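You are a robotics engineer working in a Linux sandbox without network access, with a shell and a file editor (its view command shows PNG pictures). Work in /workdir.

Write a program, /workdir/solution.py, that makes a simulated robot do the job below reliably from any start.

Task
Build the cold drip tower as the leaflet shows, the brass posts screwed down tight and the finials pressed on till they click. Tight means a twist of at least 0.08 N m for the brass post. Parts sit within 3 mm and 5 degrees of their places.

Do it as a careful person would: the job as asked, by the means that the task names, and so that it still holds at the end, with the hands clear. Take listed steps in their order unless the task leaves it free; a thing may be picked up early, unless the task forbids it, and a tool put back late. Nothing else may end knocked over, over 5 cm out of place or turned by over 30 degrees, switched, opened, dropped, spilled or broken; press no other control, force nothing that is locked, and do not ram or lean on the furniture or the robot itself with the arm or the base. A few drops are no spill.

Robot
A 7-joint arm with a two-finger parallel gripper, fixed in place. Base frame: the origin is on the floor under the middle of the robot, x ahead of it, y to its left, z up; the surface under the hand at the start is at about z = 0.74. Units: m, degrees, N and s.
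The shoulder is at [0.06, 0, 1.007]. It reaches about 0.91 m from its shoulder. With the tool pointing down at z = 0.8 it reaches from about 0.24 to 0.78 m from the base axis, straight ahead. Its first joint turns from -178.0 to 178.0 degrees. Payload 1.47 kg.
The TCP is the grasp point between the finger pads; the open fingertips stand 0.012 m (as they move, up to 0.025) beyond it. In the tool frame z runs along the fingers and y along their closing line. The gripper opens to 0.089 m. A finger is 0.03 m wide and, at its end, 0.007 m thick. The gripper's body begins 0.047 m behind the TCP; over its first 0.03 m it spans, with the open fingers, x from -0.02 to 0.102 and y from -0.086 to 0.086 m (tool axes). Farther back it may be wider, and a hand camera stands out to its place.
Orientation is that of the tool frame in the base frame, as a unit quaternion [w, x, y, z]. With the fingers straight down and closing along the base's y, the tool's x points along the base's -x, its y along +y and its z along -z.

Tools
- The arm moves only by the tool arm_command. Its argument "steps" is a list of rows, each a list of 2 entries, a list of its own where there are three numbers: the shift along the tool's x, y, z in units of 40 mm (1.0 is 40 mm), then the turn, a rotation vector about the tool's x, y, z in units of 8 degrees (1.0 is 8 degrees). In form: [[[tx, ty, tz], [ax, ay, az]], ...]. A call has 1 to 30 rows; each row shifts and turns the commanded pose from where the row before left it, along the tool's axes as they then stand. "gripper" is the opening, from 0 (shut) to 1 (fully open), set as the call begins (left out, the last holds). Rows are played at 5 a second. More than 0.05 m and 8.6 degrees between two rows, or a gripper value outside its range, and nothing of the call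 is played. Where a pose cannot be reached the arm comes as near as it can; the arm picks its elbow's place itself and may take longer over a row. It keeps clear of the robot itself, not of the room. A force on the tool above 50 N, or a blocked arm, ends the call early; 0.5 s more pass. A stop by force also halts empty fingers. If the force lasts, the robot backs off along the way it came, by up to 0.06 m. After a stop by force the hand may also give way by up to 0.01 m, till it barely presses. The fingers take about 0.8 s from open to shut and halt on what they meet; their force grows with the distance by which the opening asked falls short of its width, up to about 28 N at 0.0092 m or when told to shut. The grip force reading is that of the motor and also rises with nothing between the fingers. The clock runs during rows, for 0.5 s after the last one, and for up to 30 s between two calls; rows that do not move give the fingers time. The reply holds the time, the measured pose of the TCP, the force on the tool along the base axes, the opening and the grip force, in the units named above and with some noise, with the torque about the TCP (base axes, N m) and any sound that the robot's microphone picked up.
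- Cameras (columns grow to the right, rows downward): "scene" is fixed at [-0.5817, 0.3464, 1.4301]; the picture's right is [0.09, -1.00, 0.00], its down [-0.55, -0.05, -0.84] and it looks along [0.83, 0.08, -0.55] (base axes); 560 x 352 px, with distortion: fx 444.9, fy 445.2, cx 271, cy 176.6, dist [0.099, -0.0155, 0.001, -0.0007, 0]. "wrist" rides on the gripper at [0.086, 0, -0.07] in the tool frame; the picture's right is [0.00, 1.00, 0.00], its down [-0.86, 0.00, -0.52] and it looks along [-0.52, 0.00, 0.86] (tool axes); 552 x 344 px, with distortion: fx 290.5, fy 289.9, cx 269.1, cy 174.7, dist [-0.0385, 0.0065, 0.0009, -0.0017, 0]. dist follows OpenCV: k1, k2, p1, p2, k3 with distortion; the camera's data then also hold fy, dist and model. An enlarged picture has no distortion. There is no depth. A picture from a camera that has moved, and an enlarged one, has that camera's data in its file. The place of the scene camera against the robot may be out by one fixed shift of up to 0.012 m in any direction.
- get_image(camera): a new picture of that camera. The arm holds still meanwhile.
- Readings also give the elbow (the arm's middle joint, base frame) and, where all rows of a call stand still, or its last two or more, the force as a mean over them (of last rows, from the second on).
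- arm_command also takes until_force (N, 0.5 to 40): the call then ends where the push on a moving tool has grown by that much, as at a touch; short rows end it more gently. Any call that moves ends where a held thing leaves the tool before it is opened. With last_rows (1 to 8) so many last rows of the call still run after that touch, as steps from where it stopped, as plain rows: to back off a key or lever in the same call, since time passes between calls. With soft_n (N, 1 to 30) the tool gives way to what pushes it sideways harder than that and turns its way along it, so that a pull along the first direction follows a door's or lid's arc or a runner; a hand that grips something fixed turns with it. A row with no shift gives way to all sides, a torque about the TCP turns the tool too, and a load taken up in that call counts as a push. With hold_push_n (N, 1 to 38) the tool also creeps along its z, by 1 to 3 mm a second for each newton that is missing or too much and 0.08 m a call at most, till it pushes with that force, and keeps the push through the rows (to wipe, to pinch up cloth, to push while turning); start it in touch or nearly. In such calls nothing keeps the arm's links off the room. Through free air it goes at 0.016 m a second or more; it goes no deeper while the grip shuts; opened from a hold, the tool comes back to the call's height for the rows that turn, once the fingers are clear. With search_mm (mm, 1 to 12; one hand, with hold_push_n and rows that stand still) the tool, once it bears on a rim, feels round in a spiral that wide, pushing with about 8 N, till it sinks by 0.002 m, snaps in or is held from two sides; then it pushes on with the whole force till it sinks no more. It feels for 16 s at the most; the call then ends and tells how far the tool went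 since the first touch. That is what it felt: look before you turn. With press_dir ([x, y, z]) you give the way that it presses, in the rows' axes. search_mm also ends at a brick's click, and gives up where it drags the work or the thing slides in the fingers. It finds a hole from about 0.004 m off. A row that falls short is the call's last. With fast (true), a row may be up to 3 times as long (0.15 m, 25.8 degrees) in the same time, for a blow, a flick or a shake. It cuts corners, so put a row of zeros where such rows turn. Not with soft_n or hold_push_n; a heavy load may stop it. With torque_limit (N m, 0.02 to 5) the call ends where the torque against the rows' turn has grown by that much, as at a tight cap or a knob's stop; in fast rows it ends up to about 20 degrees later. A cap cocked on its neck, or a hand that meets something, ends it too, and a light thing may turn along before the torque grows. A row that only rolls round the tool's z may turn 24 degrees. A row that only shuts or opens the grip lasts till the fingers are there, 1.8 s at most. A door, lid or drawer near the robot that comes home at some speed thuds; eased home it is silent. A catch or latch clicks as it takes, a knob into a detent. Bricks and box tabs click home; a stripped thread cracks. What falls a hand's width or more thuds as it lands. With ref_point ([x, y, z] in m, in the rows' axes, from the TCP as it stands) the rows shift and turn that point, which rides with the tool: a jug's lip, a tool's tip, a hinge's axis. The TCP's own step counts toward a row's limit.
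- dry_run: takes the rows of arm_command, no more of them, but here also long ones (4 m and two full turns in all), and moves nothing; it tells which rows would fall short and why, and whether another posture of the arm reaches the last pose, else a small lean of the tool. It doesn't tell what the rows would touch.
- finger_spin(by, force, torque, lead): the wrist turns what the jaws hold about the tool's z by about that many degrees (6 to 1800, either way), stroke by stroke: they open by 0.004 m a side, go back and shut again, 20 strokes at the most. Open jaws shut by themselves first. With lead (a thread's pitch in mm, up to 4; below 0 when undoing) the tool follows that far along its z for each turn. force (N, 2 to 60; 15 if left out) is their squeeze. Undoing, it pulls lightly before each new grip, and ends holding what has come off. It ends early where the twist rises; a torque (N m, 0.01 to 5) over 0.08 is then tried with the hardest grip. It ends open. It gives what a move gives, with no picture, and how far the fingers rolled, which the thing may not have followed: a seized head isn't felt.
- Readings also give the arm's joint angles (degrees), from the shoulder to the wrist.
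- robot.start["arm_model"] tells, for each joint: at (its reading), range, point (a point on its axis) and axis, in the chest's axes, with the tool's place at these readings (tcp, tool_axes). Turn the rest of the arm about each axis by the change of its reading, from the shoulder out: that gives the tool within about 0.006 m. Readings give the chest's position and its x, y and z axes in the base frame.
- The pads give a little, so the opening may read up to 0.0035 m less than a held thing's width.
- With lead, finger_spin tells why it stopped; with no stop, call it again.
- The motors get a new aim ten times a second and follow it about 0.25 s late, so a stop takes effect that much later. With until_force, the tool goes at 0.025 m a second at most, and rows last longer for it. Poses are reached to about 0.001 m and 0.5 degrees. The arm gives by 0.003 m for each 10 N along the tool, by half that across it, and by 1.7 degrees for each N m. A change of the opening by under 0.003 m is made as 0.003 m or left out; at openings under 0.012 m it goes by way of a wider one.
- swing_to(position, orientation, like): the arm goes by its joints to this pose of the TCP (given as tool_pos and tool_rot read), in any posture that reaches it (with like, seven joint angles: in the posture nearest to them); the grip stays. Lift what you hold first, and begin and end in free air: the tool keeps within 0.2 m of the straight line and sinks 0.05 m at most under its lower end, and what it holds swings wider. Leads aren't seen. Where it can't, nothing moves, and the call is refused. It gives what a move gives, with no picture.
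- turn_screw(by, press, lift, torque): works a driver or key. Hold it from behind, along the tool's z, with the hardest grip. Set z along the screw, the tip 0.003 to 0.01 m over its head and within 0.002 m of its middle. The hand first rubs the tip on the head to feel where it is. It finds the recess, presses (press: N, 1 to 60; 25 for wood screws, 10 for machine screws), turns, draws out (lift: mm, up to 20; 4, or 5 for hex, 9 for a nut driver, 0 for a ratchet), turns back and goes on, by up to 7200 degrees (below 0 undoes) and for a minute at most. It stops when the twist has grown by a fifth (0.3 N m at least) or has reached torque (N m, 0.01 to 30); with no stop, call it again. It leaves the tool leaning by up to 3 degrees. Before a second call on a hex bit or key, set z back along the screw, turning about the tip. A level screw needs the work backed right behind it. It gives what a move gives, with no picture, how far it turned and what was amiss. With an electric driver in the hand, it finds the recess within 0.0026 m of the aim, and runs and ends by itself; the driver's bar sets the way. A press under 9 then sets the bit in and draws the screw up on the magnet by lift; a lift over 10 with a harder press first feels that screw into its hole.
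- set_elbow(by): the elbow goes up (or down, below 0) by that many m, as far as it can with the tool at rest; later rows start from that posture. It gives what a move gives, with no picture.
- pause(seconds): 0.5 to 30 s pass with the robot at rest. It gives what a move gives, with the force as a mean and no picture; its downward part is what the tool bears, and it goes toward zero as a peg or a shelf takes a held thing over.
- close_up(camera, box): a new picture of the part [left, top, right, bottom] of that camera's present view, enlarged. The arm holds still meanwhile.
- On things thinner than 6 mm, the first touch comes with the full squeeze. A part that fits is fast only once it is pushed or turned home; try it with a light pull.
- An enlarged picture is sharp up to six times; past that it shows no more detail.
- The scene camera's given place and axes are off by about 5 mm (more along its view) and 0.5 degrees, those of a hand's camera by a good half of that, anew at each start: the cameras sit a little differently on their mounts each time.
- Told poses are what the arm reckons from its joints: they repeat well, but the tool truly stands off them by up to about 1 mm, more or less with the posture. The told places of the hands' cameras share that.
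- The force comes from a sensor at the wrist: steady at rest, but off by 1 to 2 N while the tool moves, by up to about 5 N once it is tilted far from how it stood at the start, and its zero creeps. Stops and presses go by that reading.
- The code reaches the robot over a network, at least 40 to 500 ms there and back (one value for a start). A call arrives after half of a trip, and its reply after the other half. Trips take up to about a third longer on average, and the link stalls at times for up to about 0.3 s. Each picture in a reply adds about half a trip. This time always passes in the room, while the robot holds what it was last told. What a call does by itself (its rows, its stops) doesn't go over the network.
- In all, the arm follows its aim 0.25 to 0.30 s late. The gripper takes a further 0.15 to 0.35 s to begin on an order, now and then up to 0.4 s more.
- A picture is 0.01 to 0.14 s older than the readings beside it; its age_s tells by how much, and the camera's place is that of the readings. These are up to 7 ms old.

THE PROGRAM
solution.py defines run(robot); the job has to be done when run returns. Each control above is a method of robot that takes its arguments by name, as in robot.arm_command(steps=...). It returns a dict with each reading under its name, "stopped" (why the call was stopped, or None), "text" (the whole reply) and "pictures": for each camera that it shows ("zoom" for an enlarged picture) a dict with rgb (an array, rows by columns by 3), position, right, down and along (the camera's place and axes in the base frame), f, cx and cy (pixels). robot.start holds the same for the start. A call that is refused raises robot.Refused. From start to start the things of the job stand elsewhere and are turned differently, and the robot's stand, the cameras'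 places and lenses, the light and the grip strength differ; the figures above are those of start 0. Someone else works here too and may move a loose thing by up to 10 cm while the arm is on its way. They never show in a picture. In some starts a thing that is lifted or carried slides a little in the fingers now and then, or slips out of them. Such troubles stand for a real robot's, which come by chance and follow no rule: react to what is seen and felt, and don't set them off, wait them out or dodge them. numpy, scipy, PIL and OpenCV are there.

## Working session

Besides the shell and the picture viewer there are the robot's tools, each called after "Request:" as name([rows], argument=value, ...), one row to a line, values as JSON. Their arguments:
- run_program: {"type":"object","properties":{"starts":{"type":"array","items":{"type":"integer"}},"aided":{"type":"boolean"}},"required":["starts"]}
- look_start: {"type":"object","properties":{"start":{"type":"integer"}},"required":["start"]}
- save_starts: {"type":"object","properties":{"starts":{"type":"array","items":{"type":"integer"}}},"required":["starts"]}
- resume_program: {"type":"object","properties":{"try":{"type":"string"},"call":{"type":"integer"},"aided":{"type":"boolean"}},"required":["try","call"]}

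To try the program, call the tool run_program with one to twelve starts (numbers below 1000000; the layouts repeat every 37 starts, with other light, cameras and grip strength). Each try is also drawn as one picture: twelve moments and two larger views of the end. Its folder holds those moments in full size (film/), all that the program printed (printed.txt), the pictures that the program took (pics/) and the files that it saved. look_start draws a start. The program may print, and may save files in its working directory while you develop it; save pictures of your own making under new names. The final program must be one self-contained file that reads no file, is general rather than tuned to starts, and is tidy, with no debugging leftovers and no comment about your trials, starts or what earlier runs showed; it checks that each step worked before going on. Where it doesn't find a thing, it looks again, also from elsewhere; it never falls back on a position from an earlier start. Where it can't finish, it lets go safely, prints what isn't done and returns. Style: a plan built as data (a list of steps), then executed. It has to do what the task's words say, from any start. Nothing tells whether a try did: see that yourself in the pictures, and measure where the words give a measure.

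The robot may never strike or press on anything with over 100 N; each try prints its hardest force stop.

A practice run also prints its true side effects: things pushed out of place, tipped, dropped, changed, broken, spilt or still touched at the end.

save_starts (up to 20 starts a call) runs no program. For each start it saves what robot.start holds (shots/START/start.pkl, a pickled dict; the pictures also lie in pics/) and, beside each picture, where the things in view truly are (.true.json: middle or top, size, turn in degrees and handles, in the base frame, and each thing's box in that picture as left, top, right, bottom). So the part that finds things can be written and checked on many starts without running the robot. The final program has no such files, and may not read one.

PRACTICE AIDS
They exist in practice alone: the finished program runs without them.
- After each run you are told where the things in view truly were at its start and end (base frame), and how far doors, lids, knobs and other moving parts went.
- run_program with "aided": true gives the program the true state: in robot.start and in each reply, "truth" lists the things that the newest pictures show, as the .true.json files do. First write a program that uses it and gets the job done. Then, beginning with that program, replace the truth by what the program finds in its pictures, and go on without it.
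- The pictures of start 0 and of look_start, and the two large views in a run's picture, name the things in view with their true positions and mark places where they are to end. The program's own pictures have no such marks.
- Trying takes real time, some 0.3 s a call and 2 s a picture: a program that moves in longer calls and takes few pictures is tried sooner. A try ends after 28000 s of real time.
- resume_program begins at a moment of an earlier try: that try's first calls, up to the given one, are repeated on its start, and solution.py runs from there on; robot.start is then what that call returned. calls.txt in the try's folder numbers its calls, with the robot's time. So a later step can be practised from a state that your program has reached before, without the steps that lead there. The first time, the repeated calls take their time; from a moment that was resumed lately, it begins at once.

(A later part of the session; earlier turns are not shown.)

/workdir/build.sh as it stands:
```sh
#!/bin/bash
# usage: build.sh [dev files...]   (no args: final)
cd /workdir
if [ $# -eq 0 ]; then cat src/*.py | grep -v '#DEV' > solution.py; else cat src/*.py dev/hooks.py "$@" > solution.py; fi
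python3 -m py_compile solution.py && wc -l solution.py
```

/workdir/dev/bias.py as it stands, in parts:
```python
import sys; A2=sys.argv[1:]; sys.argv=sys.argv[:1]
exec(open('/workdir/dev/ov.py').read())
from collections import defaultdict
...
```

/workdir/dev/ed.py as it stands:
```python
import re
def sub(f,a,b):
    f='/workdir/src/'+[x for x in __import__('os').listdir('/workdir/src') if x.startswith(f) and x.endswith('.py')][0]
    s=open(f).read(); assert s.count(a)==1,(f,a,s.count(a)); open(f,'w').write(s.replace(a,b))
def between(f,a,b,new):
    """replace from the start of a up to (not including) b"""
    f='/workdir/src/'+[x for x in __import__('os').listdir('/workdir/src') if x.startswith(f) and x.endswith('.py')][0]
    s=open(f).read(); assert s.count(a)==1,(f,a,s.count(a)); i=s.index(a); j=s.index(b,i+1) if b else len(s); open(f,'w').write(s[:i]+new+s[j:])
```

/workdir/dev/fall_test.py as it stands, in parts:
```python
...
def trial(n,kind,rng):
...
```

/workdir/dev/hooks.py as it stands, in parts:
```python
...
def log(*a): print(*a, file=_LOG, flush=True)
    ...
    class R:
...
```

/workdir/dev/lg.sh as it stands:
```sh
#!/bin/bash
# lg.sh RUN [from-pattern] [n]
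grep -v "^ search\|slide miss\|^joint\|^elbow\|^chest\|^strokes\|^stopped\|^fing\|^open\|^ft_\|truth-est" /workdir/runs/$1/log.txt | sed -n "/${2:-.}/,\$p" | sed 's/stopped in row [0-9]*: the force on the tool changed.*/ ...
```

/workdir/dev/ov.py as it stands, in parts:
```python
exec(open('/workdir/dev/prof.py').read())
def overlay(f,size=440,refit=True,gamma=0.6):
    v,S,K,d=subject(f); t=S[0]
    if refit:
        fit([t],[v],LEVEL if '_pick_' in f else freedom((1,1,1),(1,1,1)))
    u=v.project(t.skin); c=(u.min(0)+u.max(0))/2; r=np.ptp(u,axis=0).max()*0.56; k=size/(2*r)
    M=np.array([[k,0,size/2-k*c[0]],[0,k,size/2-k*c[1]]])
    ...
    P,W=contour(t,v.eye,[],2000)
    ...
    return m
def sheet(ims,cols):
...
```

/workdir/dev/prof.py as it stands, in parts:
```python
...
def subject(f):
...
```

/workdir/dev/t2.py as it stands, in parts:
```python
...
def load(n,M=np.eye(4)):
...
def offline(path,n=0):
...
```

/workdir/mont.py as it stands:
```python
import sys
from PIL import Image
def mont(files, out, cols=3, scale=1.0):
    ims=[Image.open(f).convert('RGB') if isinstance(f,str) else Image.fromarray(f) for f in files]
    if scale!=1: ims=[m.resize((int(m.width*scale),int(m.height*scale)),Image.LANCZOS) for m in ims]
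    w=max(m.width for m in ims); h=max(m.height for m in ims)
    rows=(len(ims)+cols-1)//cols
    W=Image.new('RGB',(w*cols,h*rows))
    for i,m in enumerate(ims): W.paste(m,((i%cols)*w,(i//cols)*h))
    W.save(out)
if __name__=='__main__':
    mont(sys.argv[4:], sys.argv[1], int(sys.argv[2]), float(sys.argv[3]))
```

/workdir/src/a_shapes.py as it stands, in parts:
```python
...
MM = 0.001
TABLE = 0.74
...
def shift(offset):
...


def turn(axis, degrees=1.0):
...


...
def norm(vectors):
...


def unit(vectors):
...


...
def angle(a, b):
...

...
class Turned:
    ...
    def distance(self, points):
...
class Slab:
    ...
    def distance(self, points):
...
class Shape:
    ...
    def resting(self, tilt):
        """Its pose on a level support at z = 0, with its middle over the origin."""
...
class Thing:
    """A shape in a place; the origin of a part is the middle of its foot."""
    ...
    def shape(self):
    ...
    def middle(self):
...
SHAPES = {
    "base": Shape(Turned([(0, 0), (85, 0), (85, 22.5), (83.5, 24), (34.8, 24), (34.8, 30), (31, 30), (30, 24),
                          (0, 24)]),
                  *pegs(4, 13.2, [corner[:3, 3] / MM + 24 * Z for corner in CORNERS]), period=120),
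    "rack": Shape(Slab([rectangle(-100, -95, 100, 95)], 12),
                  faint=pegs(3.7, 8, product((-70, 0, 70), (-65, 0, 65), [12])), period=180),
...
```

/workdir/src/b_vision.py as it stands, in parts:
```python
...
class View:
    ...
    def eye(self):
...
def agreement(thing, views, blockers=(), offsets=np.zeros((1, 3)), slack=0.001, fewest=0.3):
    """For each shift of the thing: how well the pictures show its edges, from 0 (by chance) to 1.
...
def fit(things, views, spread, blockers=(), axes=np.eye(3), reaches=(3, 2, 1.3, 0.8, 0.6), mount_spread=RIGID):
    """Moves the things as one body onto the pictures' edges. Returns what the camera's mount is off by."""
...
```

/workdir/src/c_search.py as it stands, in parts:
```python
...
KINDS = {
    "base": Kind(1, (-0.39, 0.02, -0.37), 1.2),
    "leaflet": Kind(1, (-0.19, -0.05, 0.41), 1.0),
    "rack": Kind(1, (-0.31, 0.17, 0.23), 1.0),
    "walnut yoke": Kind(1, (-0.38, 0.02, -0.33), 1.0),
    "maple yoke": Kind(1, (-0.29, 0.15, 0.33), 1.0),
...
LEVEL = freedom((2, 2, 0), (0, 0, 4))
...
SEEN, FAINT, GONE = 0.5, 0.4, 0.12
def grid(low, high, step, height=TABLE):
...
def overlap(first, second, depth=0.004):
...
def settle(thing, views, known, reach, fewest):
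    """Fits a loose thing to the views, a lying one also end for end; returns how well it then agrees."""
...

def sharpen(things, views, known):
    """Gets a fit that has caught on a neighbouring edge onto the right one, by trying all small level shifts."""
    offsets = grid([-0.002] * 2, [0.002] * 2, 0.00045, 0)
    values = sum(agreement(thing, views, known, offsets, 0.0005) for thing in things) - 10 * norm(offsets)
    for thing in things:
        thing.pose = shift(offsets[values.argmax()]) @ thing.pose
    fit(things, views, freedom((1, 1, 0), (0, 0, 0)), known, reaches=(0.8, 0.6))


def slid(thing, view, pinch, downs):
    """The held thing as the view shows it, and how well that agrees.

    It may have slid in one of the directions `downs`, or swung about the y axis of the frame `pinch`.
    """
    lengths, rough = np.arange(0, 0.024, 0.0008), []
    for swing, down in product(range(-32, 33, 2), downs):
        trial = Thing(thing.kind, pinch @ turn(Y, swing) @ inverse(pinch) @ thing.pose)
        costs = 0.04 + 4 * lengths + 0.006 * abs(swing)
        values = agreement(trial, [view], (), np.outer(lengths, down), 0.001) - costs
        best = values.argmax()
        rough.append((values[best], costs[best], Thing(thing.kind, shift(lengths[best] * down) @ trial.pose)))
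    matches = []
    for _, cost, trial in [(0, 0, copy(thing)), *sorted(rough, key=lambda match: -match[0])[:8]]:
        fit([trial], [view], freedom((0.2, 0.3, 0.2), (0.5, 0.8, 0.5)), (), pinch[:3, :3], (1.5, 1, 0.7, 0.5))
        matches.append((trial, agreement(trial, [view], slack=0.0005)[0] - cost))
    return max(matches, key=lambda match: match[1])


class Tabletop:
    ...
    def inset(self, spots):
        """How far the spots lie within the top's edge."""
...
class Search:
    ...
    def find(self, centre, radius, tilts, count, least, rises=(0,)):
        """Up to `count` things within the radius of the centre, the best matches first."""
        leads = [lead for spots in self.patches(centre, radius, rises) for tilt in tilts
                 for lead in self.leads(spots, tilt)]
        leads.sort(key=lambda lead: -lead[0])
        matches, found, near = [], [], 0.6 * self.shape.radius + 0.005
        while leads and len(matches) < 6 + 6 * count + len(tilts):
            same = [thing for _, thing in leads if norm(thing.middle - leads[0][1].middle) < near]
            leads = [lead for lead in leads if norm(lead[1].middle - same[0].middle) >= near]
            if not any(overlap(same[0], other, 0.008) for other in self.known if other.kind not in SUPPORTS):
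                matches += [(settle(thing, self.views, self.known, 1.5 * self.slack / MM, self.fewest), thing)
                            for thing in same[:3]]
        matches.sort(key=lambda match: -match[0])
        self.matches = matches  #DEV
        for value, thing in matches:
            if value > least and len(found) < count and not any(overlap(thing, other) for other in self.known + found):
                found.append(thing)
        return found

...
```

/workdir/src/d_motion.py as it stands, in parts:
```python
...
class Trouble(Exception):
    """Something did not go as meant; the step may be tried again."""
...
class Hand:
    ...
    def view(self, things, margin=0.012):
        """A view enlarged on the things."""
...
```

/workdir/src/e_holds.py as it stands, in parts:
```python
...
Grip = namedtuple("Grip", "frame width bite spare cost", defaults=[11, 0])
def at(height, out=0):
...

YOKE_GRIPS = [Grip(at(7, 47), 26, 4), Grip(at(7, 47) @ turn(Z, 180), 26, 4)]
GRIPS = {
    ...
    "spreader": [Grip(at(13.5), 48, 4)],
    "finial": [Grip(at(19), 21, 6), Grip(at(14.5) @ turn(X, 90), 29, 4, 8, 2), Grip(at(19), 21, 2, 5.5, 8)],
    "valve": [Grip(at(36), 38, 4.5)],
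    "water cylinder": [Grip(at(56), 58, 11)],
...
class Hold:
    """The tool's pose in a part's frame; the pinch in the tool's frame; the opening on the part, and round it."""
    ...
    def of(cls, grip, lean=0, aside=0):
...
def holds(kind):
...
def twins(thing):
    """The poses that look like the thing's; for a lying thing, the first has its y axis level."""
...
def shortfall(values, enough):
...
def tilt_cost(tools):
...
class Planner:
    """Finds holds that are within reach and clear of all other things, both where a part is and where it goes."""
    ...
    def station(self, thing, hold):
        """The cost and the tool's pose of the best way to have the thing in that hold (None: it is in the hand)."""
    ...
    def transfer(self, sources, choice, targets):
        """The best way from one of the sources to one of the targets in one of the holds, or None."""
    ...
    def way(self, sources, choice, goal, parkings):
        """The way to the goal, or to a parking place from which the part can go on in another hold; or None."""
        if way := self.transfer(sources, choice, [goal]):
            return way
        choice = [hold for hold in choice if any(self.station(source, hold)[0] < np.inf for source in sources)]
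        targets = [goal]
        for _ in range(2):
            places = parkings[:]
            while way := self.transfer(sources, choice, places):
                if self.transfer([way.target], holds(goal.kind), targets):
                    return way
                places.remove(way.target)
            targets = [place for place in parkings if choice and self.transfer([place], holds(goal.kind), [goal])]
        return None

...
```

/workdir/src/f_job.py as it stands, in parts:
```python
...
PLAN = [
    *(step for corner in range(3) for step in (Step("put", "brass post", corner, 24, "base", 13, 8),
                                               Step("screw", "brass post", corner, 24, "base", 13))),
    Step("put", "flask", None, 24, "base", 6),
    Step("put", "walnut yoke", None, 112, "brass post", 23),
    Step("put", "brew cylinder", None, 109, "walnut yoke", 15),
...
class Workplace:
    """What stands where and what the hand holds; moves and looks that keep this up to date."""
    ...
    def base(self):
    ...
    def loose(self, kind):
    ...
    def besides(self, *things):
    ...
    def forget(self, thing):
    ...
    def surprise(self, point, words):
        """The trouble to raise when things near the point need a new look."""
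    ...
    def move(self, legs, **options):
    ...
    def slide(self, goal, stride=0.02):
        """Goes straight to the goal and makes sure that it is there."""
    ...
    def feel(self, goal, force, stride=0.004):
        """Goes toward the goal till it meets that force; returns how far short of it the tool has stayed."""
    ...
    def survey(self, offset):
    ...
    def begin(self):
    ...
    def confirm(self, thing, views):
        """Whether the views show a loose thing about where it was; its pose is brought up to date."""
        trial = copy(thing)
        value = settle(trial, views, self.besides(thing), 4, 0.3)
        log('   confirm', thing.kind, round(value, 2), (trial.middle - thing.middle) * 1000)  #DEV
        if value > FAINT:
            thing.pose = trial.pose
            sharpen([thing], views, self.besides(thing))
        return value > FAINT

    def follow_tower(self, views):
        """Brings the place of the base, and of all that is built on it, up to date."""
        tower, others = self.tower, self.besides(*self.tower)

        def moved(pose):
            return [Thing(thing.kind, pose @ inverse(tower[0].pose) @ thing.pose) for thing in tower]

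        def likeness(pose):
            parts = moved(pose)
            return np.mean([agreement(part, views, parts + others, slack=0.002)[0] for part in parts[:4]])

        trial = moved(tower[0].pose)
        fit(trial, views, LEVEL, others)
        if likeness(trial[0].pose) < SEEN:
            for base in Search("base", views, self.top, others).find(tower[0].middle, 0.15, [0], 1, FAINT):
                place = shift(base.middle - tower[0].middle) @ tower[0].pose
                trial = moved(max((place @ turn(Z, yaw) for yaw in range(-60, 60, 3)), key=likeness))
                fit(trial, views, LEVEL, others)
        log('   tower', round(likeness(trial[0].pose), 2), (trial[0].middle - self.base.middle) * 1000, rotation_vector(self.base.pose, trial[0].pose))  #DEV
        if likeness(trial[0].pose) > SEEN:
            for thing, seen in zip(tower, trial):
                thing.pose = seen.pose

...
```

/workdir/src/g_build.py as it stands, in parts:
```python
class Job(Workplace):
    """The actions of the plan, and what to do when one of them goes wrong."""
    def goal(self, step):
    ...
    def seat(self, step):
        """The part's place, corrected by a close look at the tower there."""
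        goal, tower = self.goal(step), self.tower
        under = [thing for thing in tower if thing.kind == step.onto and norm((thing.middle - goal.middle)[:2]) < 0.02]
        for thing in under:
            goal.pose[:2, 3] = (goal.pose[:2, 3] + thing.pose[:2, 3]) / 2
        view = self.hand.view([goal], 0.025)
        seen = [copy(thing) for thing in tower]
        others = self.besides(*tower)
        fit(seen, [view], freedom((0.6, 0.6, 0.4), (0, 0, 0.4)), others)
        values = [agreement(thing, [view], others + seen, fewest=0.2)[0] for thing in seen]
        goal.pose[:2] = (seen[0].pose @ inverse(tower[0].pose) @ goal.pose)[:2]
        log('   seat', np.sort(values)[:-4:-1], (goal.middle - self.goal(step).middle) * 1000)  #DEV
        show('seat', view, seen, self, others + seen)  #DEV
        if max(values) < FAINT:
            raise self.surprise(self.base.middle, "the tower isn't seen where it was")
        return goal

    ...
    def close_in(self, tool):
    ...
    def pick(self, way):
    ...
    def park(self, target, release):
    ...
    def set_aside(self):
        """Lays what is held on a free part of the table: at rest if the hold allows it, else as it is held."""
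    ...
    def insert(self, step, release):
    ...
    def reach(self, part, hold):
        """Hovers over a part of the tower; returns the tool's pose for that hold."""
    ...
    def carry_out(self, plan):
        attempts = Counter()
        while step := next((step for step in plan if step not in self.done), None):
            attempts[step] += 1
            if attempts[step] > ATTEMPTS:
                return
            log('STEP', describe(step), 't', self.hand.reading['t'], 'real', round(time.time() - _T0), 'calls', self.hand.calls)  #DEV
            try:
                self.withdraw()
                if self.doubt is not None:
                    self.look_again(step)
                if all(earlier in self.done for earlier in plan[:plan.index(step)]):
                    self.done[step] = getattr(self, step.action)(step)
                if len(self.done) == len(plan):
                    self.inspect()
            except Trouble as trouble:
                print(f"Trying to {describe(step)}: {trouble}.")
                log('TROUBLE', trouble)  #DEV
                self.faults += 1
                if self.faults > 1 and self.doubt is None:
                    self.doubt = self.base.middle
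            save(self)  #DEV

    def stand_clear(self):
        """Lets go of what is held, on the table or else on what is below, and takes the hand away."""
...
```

View /tmp/m.png

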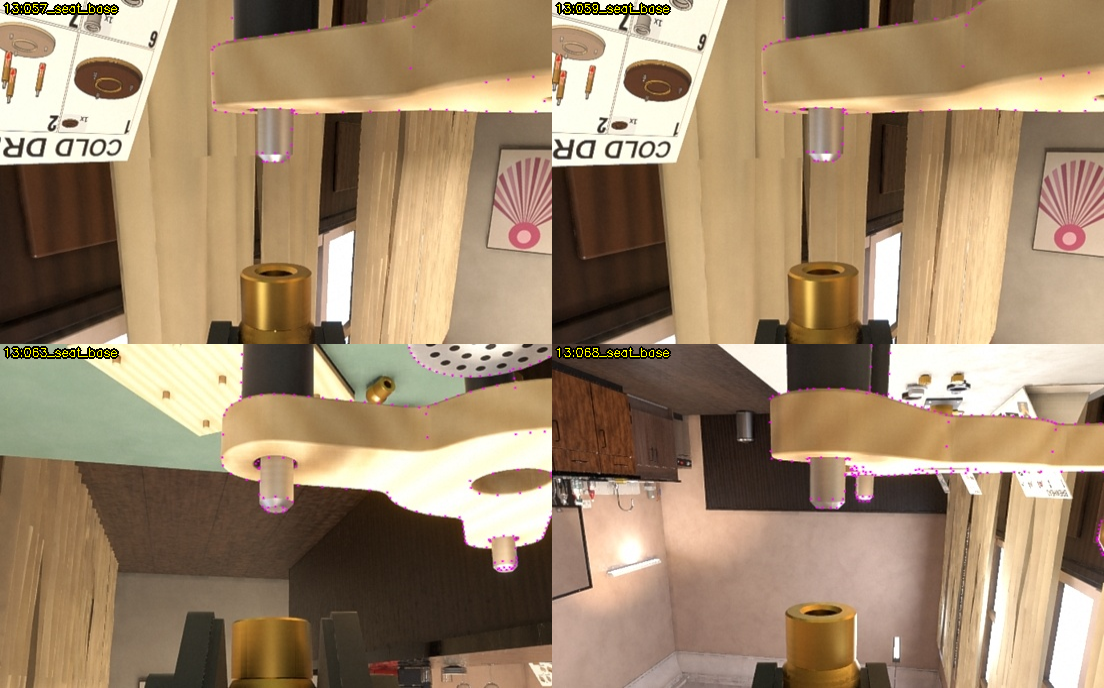

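```bash
cd /workdir && cat > /tmp/e1.py <<'EOF'
exec(open('/workdir/dev/ed.py').read())
between('c','def sharpen(','def slid(','''def sharpen(thing, views, known):
    """Gets a fit that has caught on a neighbouring edge onto the right one, by trying all small level shifts."""
    span = np.clip(thing.shape.size / 45, 0.002, 0.006)
    offsets = grid([-span] * 2, [span] * 2, span / 4.5, 0)
    values = agreement(thing, views, known, offsets, span / 4) - 0.02 * norm(offsets) / span
    thing.pose = shift(offsets[values.argmax()]) @ thing.pose
    fit([thing], views, LEVEL, known, reaches=np.geomspace(span / 2 / MM, 0.6, 4))


''')
sub('c','''                found.append(thing)
''','''                sharpen(thing, self.views, self.known)
                found.append(thing)
''')
sub('f','sharpen([thing], views, self.besides(thing))','sharpen(thing, views, self.besides(thing))')
sub('g','view = self.hand.view([goal], 0.025)','view = self.hand.view([goal], 0.045)')
sub('g','others + seen, fewest=0.2)','others + seen, fewest=0.12)')
sub('e','''    "finial": [Grip(at(19), 21, 6), Grip(at(14.5) @ turn(X, 90), 29, 4, 8, 2), Grip(at(19), 21, 2, 5.5, 8)],
''','''    "finial": [Grip(at(19), 21, 6), Grip(at(14.5) @ turn(X, 90), 29, 3.5, 7, MAKESHIFT),
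               *(Grip(at(height) @ turn(X, side * slant), width, 3.5, 7, MAKESHIFT + 1)
                 for height, slant, width in ((12.2, 30, 27.8), (13, 60, 31.5)) for side in (-1, 1))],
''')
sub('e','''YOKE_GRIPS = ''','''MAKESHIFT = 8  # a grip that costs this much only serves to get a part out of a corner
YOKE_GRIPS = ''')
sub('e','''        if way := self.transfer(sources, choice, [goal]):
            return way
''','''        firm = [hold for hold in holds(goal.kind) if hold.cost < MAKESHIFT]
        if way := self.transfer(sources, [hold for hold in choice if hold.cost < MAKESHIFT], [goal]):
            return way
''')
sub('e','self.transfer([way.target], holds(goal.kind), targets)','self.transfer([way.target], firm, targets)')
sub('e','self.transfer([place], holds(goal.kind), [goal])','self.transfer([place], firm, [goal])')
EOF
python3 /tmp/e1.py; cat > dev/wall_test.py <<'EOF'
import sys; A2=sys.argv[1:]; sys.argv=sys.argv[:1]
exec(open('/workdir/dev/t2.py').read())
kind,wall,N=A2[0],A2[1],int(A2[2]); rng=np.random.default_rng(0)
w0=offline('017_start16/survey.pkl',0)[0]; sh=SHAPES[kind]; res=[]
for i in range(N):
    w=copy(w0); w.things=[t for t in w0.things if t.kind in('rack','base','leaflet','cup')]; W=w.loose(wall)[0]
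    a=rng.uniform(0,360); yaw=rng.uniform(0,360); u=turn(Z,a)[:3,0]
    for r in np.arange(0.25,0,-0.0005):
        t=Thing(kind,shift(np.r_[W.middle[:2],TABLE]+r*u)@turn(Z,yaw)@sh.resting(84.6 if kind=='finial' else 90))
        if W.distance(t.skin).min()<0: break
    if any(overlap(t,o,-0.03) for o in w.things if o is not W): continue
    w.things.append(t); P=Planner(w.arm,w.things); t0=time.time()
    ok=[h for h in holds(kind) if tilt_cost(twins(t)@h.pose).min()<1 and P.station(t,h)[0]<np.inf]
    e=t.middle+1e-3*np.eye(3); n=unit((W.distance(e)-W.distance(t.middle[None]))*(X+Y))
    print(round(90-min(angle(n,t.pose[:3,2]),angle(-n,t.pose[:3,2]))),dict(Counter(h.width for h in ok)),round(min([P.station(t,h)[0]+h.cost for h in ok],default=-1),1),round(time.time()-t0),end='; ',flush=True)
print()
EOF
(python3 dev/wall_test.py finial rack 16 > /tmp/o1.txt &  python3 dev/wall_test.py finial base 12 > /tmp/o2.txt; wait); cat /tmp/o1.txt /tmp/o2.txt
```

```text
64 {0.021: 4, 0.027800000000000002: 18, 0.0315: 1} 4.5 4; 82 {0.021: 6} 0.9 4; 31 {0.027800000000000002: 2, 0.0315: 20} 10.2 4; 7 {0.029: 38, 0.0315: 12} 11.0 4; 66 {0.027800000000000002: 16, 0.0315: 2} 10.4 4; 1 {0.029: 48, 0.0315: 2} 10.5 4; 2 {0.029: 48, 0.0315: 34} 9.6 4; 80 {0.027800000000000002: 14, 0.0315: 4} 10.2 4; 48 {0.029: 66, 0.027800000000000002: 11, 0.0315: 29} 9.6 4; 9 {0.027800000000000002: 2, 0.0315: 20} 10.4 4; 19 {0.027800000000000002: 6, 0.0315: 10} 11.4 4; 53 {0.021: 8, 0.027800000000000002: 11, 0.0315: 4} 2.9 3; 64 {0.029: 24, 0.0315: 13} 9.6 4; 81 {0.021: 12} 0.8 4; 54 {0.021: 8, 0.027800000000000002: 11, 0.0315: 4} 2.8 4; 40 {0.027800000000000002: 7, 0.0315: 17} 10.9 4; 
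38 {0.027800000000000002: 6, 0.0315: 9} 10.9 4; 76 {0.021: 4, 0.027800000000000002: 3} 0.8 3; 49 {0.021: 3, 0.027800000000000002: 8, 0.0315: 7} 3.2 3; 41 {0.027800000000000002: 6, 0.0315: 7} 11.3 3; 66 {0.027800000000000002: 3, 0.0315: 1} 11.6 3; 18 {0.0315: 10} 10.5 3; 33 {0.0315: 8} 10.0 3; 80 {0.027800000000000002: 6} 10.0 3; 30 {0.0315: 8} 10.1 3; 46 {0.027800000000000002: 6, 0.0315: 8} 10.8 3; 63 {0.021: 6, 0.027800000000000002: 7, 0.0315: 2} 2.7 3; 84 {0.021: 10} 1.1 3; 
```

```bash
cd /workdir && (python3 dev/wall_test.py "brass post" rack 24 > /tmp/o1.txt &  python3 dev/wall_test.py "brass post" base 16 > /tmp/o2.txt; wait); cat /tmp/o1.txt /tmp/o2.txt; dev/lg.sh 017_start17 "LOST" 400 | grep -A14 "LOST" | grep -v "confirm\|built" | cut -c1-140
```

```text
66 {0.018000000000000002: 37} 2.3 1; 84 {0.018000000000000002: 24} 2.1 1; 13 {0.018000000000000002: 24} 0.6 1; 7 {0.018000000000000002: 4} 1.7 1; 67 {0.018000000000000002: 46} 0.6 1; 1 {} -1 1; 5 {0.018000000000000002: 2} 1.7 1; 82 {0.018000000000000002: 41} 0.6 1; 27 {0.018000000000000002: 6} 2.9 1; 28 {0.018000000000000002: 24} 0.8 1; 45 {0.018000000000000002: 14} 0.6 1; 53 {0.018000000000000002: 24} 0.6 1; 64 {0.018000000000000002: 12} 3.5 1; 83 {0.018000000000000002: 30} 0.6 1; 54 {0.018000000000000002: 32} 0.6 1; 40 {0.018000000000000002: 40} 2.2 1; 87 {0.018000000000000002: 26} 2.8 1; 22 {0.018000000000000002: 24} 0.7 1; 50 {0.018000000000000002: 42} 1.3 1; 26 {0.018000000000000002: 12} 1.3 1; 32 {0.018000000000000002: 6} 1.8 1; 67 {0.018000000000000002: 42} 1.3 1; 44 {0.018000000000000002: 13} 1.4 1; 
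56 {0.018000000000000002: 30} 3.3 1; 78 {0.018000000000000002: 16} 0.6 1; 50 {0.018000000000000002: 13} 0.6 1; 52 {0.018000000000000002: 12} 4.8 1; 48 {0.018000000000000002: 3} 5.0 1; 18 {} -1 1; 34 {0.018000000000000002: 4} 2.8 1; 63 {0.018000000000000002: 46} 0.7 1; 18 {0.018000000000000002: 15} 2.6 1; 47 {0.018000000000000002: 25} 1.0 1; 64 {0.018000000000000002: 28} 0.6 1; 78 {0.018000000000000002: 38} 2.0 1; 15 {} -1 1; 83 {0.018000000000000002: 20} 0.6 1; 73 {0.018000000000000002: 38} 1.5 1; 13 {0.018000000000000002: 4} 3.7 1; 
 LOST black post [0.33 0.47 0.85] foot 0.045 inset 0.278 from tower 0.241 opening 0.0
TROUBLE the black post slipped out of the fingers
STEP put the black post at corner 1 t 859.0 real 929 calls 320
 tower 0.82 [ 0.53 -0.1 -0. ] [-0. 0. 0.1]
 way 0.13 to goal tilts [0, 0] 0.018
--
 LOST valve [0.15 0.43 0.83] foot 0.071 inset 0.119 from tower 0.347 opening 0.0
TROUBLE the valve slipped out of the fingers
STEP put the valve t 1386.8 real 1416 calls 543
 way 1.36 to parking tilts [26, 0] 0.038
 gripped 0.0372 0.038 [-0.7, 0.2, 0.2]
 carry 3 4.01
 in hand 0.76 [-0.05 -0.23 0.11] [ 0. -0.2 -0.1]
 way 5.79 to goal tilts [60, 0] 0.038
 gripped 0.0372 0.038 [-0.5, -0.1, 0.2]
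--
 LOST lid [0.1 0.56 0.78] foot 0.026 inset 0.163 from tower 0.466 opening 0.0
TROUBLE the lid slipped out of the fingers
STEP put the lid t 1578.8 real 1584 calls 631
 way 0.35 to goal tilts [0, 0] 0.02
 gripped 0.0196 0.02 [-0.3, -0.2, -0.1]
 carry 5 27.05
 in hand 0.77 [ 0.13 -0.04 -0.04] [ 0. -0. -0.]
 seat [0.79 0.77 0.75] [0.12 0.27 0. ]
 touch 0.1 [0.12 0.02 0.07] [-0.6, 0.0, 0.4] F
 centred [0.12 0.02 0.07] [-0.6, 0.0, 0.4]
 sighting lid 0.84 [0.22 0.46 0.1 ] 0.5
 tower 0.81 [0.09 0.17 0. ] [-0. -0. 0.13]
```

```bash
cd /workdir && cat > /tmp/e1.py <<'EOF'
exec(open('/workdir/dev/ed.py').read())
between('g','    def make_room(self, kind):','    def insert(self','''    def way_to(self, goal, without=None):
        """How the held part, or else a loose one of the goal's kind, can go toward the goal; or None."""
        planner = Planner(self.arm, self.besides(self.held, without))
        parkings = planner.parkings(goal.kind, self.top)
        if self.held:
            return planner.way([None], [self.hold], goal, parkings)
        return planner.way([part for part in self.loose(goal.kind) if part is not without], holds(goal.kind), goal,
                           parkings)

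    def roll_clear(self, part):
        """Rolls a lying part a little away from what it lies against, under the shut fingertips."""
        shape, side = part.shape, 0.006 * unit(np.cross(part.pose[:3, 2], Z))
        away = min((side, -side), key=lambda way: sum(shortfall(other.distance(part.skin + way), 0.02)
                                                      for other in self.besides(part)))
        tool = self.reach(part, Hold.of(Grip(at(0.45 * shape.height / MM, shape.radius / MM + 8), 0, 0, 0), 90))
        self.close_in(tool)
        if self.feel(shift(-0.013 * Z) @ tool, 3, 0.002) > 0.001:
            self.move([[self.hand.tool, shift(2 * away) @ self.hand.tool]], stride=0.002, hold_push_n=4)
            part.pose = shift(away) @ part.pose
        self.doubt = part.middle

    def make_room(self, goal):
        """Lays aside what is held, or a loose part that is in the hand's way; failing that, rolls the part clear."""
        if self.held:
            return self.set_aside()
        planner, parts = Planner(self.arm, self.things), self.loose(goal.kind)
        for near in (thing for kind in GRIPS for thing in self.loose(kind)):
            if any(0 < norm(near.middle - part.middle) < 0.15 for part in parts) and self.way_to(goal, without=near):
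                if way := planner.transfer([near], holds(near.kind), planner.parkings(near.kind, self.top)):
                    self.pick(way)
                    return self.park(way.target, way.release)
        for part in parts:
            if abs(part.pose[2, 2]) < 0.2:
                return self.roll_clear(part)

''')
between('g','''            goal, sources = self.goal(step)''','''            log('  way', round''','''            if not (self.held or self.loose(step.kind)):
                raise self.surprise(self.base.middle, f"no {step.kind} is found")
            goal = self.goal(step)
            if not (way := self.way_to(goal)):
                self.make_room(goal)
                raise Trouble(f"there was no room to take the {step.kind} to its place")
''')
EOF
python3 /tmp/e1.py; cat > dev/roll.py <<'EOF'
def run(robot):
    job = Job(robot); job.begin()
    rack = job.loose('rack')[0]; sh = SHAPES['brass post']
    planner = Planner(job.arm, job.things)
    places = []
    for k, (half, ax) in enumerate(((0.1, 0), (0.095, 1))):
        for s in (-1, 1):
            n = s * rack.pose[:3, ax]
            for along in (-0.03, 0, 0.03):
                p = rack.pose[:3, 3] + n * (half + 0.027) + along * np.cross(Z, n)
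                for flip in (90, -90):
                    t = Thing('brass post', shift(p) @ turn(Z, np.degrees(np.arctan2(n[1], n[0])) + flip) @ sh.resting(90))
                    if job.top.inset(t.middle) > 0.08 and not any(overlap(t, o, -0.012) for o in job.things): t.n = n; places.append(t)
    way = planner.transfer(job.loose('brass post'), holds('brass post'), places)
    log('lay', len(places), way and way.cost)
    job.pick(way); job.park(way.target, way.release)
    part = job.things[-1]; n = way.target.n
    tool = job.reach(part, Hold.of(Grip(at(50, 17), 0, 0, 0), 90))
    t0 = shift(0.03 * n - 0.021 * Z) @ tool
    job.slide(shift(0.03 * Z) @ t0); job.slide(t0)
    job.feel(shift(-0.034 * n) @ t0, 3, 0.003)
    job.slide(shift(0.01 * n) @ job.hand.tool); job.slide(shift(0.08 * Z) @ job.hand.tool)
    job.forget(part); job.doubt = part.middle
    for other in job.loose('brass post'): other.kind = 'black post'
    KINDS['brass post'] = KINDS['brass post']._replace(count=1); KINDS['black post'] = KINDS['black post']._replace(count=5)
    job.check_things = (lambda f: lambda views: [job.confirm(t, views) for t in job.loose('brass post')])(job.check_things)
    job.carry_out(PLAN[:1])
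    job.stand_clear()
EOF
sed -i 's/if len(self.done) == len(plan):/if len(self.done) == len(PLAN):/' src/g_build.py; ./build.sh dev/roll.py
```

```text
1879 solution.py
```

Request:
run_program(starts=[16,13], aided=true)

```text
start 16: the program ran to its end; ended at 320 s after 212 calls; force stops 0; side effects: none; picture: runs/018_start16/film.png
truly, at the start (base frame, m): black post middle [0.58, 0.373, 0.816], turned -92.0 degrees; black post middle [0.578, 0.303, 0.816], turned -92.0 degrees; black post middle [0.576, 0.233, 0.816], turned -92.0 degrees; walnut yoke middle [0.541, -0.196, 0.746], turned 175.0 degrees; maple yoke middle [0.601, -0.441, 0.746], turned -77.0 degrees; amber flask middle [0.32, -0.04, 0.776], turned 166.0 degrees; brew cylinder middle [0.409, -0.32, 0.774], turned -71.0 degrees; steel sieve middle [0.315, -0.416, 0.761], turned 72.0 degrees; china spreader middle [0.303, -0.177, 0.748], turned 121.0 degrees; drip valve middle [0.628, 0.127, 0.764], turned 129.0 degrees; water cylinder middle [0.314, 0.075, 0.774], turned -168.0 degrees; walnut lid middle [0.309, 0.334, 0.754], turned 160.0 degrees; brass post middle [0.515, 0.375, 0.807], turned -92.0 degrees; brass finial middle [0.621, 0.292, 0.75], turned 40.0 degrees; brass post middle [0.513, 0.305, 0.807], turned -92.0 degrees; brass finial middle [0.443, 0.467, 0.75], turned 90.0 degrees
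truly, at the end (base frame, m): black post middle [0.58, 0.373, 0.816], turned -92.0 degrees; black post middle [0.578, 0.303, 0.816], turned -92.0 degrees; black post middle [0.576, 0.233, 0.816], turned -92.0 degrees; walnut yoke middle [0.541, -0.196, 0.746], turned 175.0 degrees; maple yoke middle [0.601, -0.441, 0.746], turned -77.0 degrees; amber flask middle [0.32, -0.04, 0.776], turned 166.0 degrees; brew cylinder middle [0.409, -0.32, 0.774], turned -71.0 degrees; steel sieve middle [0.315, -0.416, 0.761], turned 72.0 degrees; china spreader middle [0.303, -0.177, 0.748], turned 121.0 degrees; drip valve middle [0.628, 0.127, 0.764], turned 129.0 degrees; water cylinder middle [0.314, 0.075, 0.774], turned -168.0 degrees; walnut lid middle [0.309, 0.334, 0.754], turned 160.0 degrees; brass post middle [0.515, 0.375, 0.807], turned -92.0 degrees; brass finial middle [0.621, 0.292, 0.75], turned 40.0 degrees; brass post middle [0.513, 0.305, 0.807], turned -92.0 degrees; brass finial middle [0.443, 0.467, 0.75], turned 90.0 degrees

start 13: the program ran to its end; ended at 561 s after 315 calls; force stops 0; side effects: none; picture: runs/018_start13/film.png
truly, at the start (base frame, m): black post middle [0.114, 0.692, 0.816], turned -8.0 degrees; black post middle [0.183, 0.682, 0.816], turned -8.0 degrees; black post middle [0.252, 0.673, 0.816], turned -8.0 degrees; walnut yoke middle [0.531, 0.228, 0.746], turned 47.0 degrees; maple yoke middle [0.784, 0.242, 0.746], turned 43.0 degrees; amber flask middle [0.243, 0.279, 0.776], turned -103.0 degrees; brew cylinder middle [0.548, -0.027, 0.774], turned 27.0 degrees; steel sieve middle [0.632, -0.109, 0.761], turned -29.0 degrees; china spreader middle [0.422, 0.173, 0.748], turned 136.0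 degrees; drip valve middle [0.055, 0.401, 0.764], turned -120.0 degrees; water cylinder middle [0.258, 0.432, 0.774], turned -38.0 degrees; walnut lid middle [-0.016, 0.523, 0.754], turned 44.0 degrees; brass post middle [0.105, 0.627, 0.807], turned -8.0 degrees; brass finial middle [0.374, 0.562, 0.75], turned -129.0 degrees; brass post middle [0.174, 0.618, 0.807], turned -8.0 degrees; brass finial middle [0.065, 0.51, 0.75], turned 49.0 degrees
truly, at the end (base frame, m): black post middle [0.114, 0.692, 0.816], turned -8.0 degrees; black post middle [0.183, 0.682, 0.816], turned -8.0 degrees; black post middle [0.252, 0.673, 0.816], turned -8.0 degrees; walnut yoke middle [0.531, 0.228, 0.746], turned 47.0 degrees; maple yoke middle [0.784, 0.242, 0.746], turned 43.0 degrees; amber flask middle [0.243, 0.279, 0.776], turned -103.0 degrees; brew cylinder middle [0.548, -0.027, 0.774], turned 27.0 degrees; steel sieve middle [0.632, -0.109, 0.761], turned -29.0 degrees; china spreader middle [0.422, 0.173, 0.748], turned 136.0 degrees; drip valve middle [0.055, 0.401, 0.764], turned -120.0 degrees; water cylinder middle [0.258, 0.432, 0.774], turned -38.0 degrees; walnut lid middle [-0.016, 0.523, 0.754], turned 44.0 degrees; brass post middle [0.433, 0.376, 0.823], turned -53.0 degrees; brass post middle [0.174, 0.618, 0.807], turned -8.0 degrees; brass finial middle [0.065, 0.51, 0.75], turned 49.0 degrees; brass post middle [0.244, 0.609, 0.807], turned -8.0 degrees
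Trying to put the brass post at corner 1: there was no room to take the brass post to its place.
Trying to put the brass post at corner 1: there was no room to take the brass post to its place.
Trying to put the brass post at corner 1: there was no room to take the brass post to its place.
```

```bash
cd /workdir && dev/lg.sh 018_start13 "^lay" 60 | cut -c1-150; echo; dev/lg.sh 018_start16 "^lay" 40 | cut -c1-150; python3 - <<'EOF'
import pickle,glob
for f in sorted(glob.glob('/workdir/runs/018_start*/again*.pkl')):
    d=pickle.load(open(f,'rb')); print(f[14:],[(k['centre'],k['yaw']) for k in d['truth'] if k['name']=='brass post' and k['tilt']>45],[ (p[:3,3]+p[:3,2]*.0555).round(4) for k,p in d['things'] if k=='brass post'])
EOF
```

```text
lay 22 8.527478113318187
 confirm brass post 0.85 [0.79 0.03 0. ]
 gripped 0.0181 0.018 [1.4, -2.3, 1.2]
 carry 3 5.27
 in hand 0.79 [ 0.08 -0.01 -1.32] [-0.1 9.9 0.1]
STEP put the brass post at corner 1 t 246.2 real 298 calls 168
TROUBLE there was no room to take the brass post to its place
STEP put the brass post at corner 1 t 310.8 real 398 calls 195
 confirm brass post 0.89 [0.24 1.57 0.87]
TROUBLE there was no room to take the brass post to its place
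STEP put the brass post at corner 1 t 380.7 real 501 calls 225
 confirm brass post 0.41 [0.05 0.59 1.24]
TROUBLE there was no room to take the brass post to its place
STEP put the brass post at corner 1 t 448.1 real 602 calls 253
 confirm brass post 0.55 [0.09 0.38 0.18]
 way 6.31 to parking tilts [16, 15] 0.018
 confirm brass post 0.61 [ 0.4 1.03 -0.05]
 gripped 0.0176 0.018 [0.8, -0.7, 0.2]
 carry 3 9.77
 in hand 0.82 [ 0.07 -0. -6.47] [-0. 4.1 0.2]
 way 7.37 to goal tilts [30, 60] 0.018
 confirm brass post 0.91 [0.62 0.36 0.17]
 gripped 0.0176 0.018 [0.8, -0.9, -0.2]
 carry 3 4.09
 in hand 0.88 [ 1.54 -3.17 -1.31] [-0. -1.9 -0. ]
 seat [0.76] [0.3 0. 0. ]
 in hand 0.86 [ 1.49 -3.13 -1.42] [ 0. -1.9 -0. ]
 seat [0.67] [0.02 0.11 0. ]
 touch 12.8 [ 0.24 -0.32 12.76] [0.2, -1.1, 0.9] F
 searched 2.8 [ 1.34 -3.02 2.76] [1.0, -1.1, 0.1] stopped in row 5: it sank and bears again, or is held from two sides; the commanded pose is now the 
 sighting brass post 0.75 [-0.02 0.23 4.04] 0.3

lay 13 8.447798465174351
 confirm brass post 0.76 [-0.26 0.98 0. ]
 gripped 0.0177 0.018 [-0.2, -0.1, -0.1]
 carry 3 6.43
 in hand 0.68 [ 0. 0.13 -0. ] [ 0.2 -0. -0.2]
STEP put the brass post at corner 1 t 246.9 real 289 calls 167
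 way 8.8 to goal tilts [30, 60] 0.018
 confirm brass post 0.9 [ 0.09 -0.23 0.03]
 gripped 0.0177 0.018 [1.2, 0.3, -0.3]
 carry 3 9.53
 in hand 0.86 [0.08 0.05 0.05] [-0. -0.1 0.1]
 seat [0.78] [ 0.15 -0.18 0. ]
 touch 4.6 [0.07 0.44 4.58] [0.4, 1.0, -0.9] F
 sighting brass post 0.67 [0.08 0.42 4.24] 0.1
018_start13/again189.pkl [([0.189, 0.511, 0.749], -98.0)] [array([0.1889, 0.5109, 0.7488])]
018_start13/again217.pkl [([0.188, 0.507, 0.749], -98.0)] [array([0.1883, 0.5065, 0.7497])]
018_start13/again247.pkl [([0.189, 0.511, 0.749], -98.0)] [array([0.1881, 0.504 , 0.7509])]
018_start13/again275.pkl [([0.188, 0.505, 0.749], -98.0)] [array([0.1876, 0.5003, 0.7511])]
018_start16/again191.pkl [] [array([0.4859, 0.4292, 0.749 ])]
```

```bash
cd /workdir && cat > /tmp/e1.py <<'EOF'
exec(open('/workdir/dev/ed.py').read())
sub('g','shape, side = part.shape, 0.006 * unit','shape, side = part.shape, 0.01 * unit')
sub('g','''        tool = self.reach(part, Hold.of(Grip(at(0.45 * shape.height / MM, shape.radius / MM + 8), 0, 0, 0), 90))
''','''        over = at(0.45 * shape.height / MM, shape.radius / MM + 8) @ turn(Y, 90) @ turn(Z, 90)
        tool = self.reach(part, Hold.of(Grip(over, 0, 0, 0)))
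''')
between('c','def sharpen(','def slid(','''def realign(thing, views, known, span):
    """Gets a fit that has caught on a neighbouring edge onto the right one, by trying all level shifts in that span."""
    offsets = grid([-span] * 2, [span] * 2, span / 4.5, 0)
    values = agreement(thing, views, known, offsets, span / 4) - 0.02 * norm(offsets) / span
    thing.pose = shift(offsets[values.argmax()]) @ thing.pose
    fit([thing], views, LEVEL, known, reaches=np.geomspace(span / 2 / MM, 0.6, 4))


''')
sub('c','sharpen(thing, self.views, self.known)','realign(thing, self.views, self.known, np.clip(self.shape.size / 45, 0.002, 0.006))')
between('f','''        trial = copy(thing)
        value = settle''','    def follow_tower','''        trial, others = copy(thing), self.besides(thing)
        realign(trial, views, others, 0.008)
        value = settle(trial, views, others, 3, 0.3)
        log('   confirm', thing.kind, round(value, 2), (trial.middle - thing.middle) * 1000)  #DEV
        if value > FAINT:
            realign(trial, views, others, 0.002)
            thing.pose = trial.pose
        return value > FAINT

''')
EOF
python3 /tmp/e1.py; cat > /tmp/t1.py <<'EOF'
import sys; sys.argv=sys.argv[:1]
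exec(open('/workdir/dev/ov.py').read())
def log(*a): pass
rng=np.random.default_rng(0); R={}
F=sorted(glob.glob('/workdir/runs/017_start1[2347]/v/*_pick_*.pkl'))
for f in F:
    v,S,K,d=subject(f); t=S[0]
    w=Workplace.__new__(Workplace); w.held=None; w.things=[k for k in K if norm(k.middle-t.middle)>1e-6]
    if agreement(t,[v],w.things)[0]<0.5: continue
    row=[]
    for r in (0,0.006,0.025,0.05):
        q=Thing(t.kind,shift(r*turn(Z,rng.uniform(0,360))[:3,0])@t.pose); ok=w.confirm(q,[v])
        row.append(norm(q.middle-t.middle)*1000 if ok else -1)
    R.setdefault(t.kind,[]).append(row)
for k,r in R.items(): r=np.array(r); print(k,len(r),'max err',r[:,:2].max(0).round(1),'missed',(r[:,:2]<0).sum(0),'false',(r[:,2:]>3).sum(0))
EOF
python3 /tmp/t1.py
```

```text
brass post 12 max err [0.1 0.1] missed [0 0] false [0 0]
flask 5 max err [0. 0.] missed [0 0] false [0 0]
walnut yoke 4 max err [0.4 0.4] missed [0 0] false [0 0]
brew cylinder 4 max err [0.1 0.2] missed [0 0] false [0 0]
sieve 4 max err [0.5 0.5] missed [0 0] false [0 0]
spreader 5 max err [0.1 0.1] missed [0 0] false [0 0]
black post 13 max err [0.2 0.2] missed [0 0] false [2 1]
maple yoke 4 max err [0.2 0.2] missed [0 0] false [0 0]
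finial 13 max err [4.9 3.2] missed [0 0] false [1 0]
valve 9 max err [0.5 0.5] missed [0 0] false [0 0]
water cylinder 4 max err [0.  0.1] missed [0 0] false [0 0]
lid 5 max err [0. 0.] missed [0 0] false [0 0]
```

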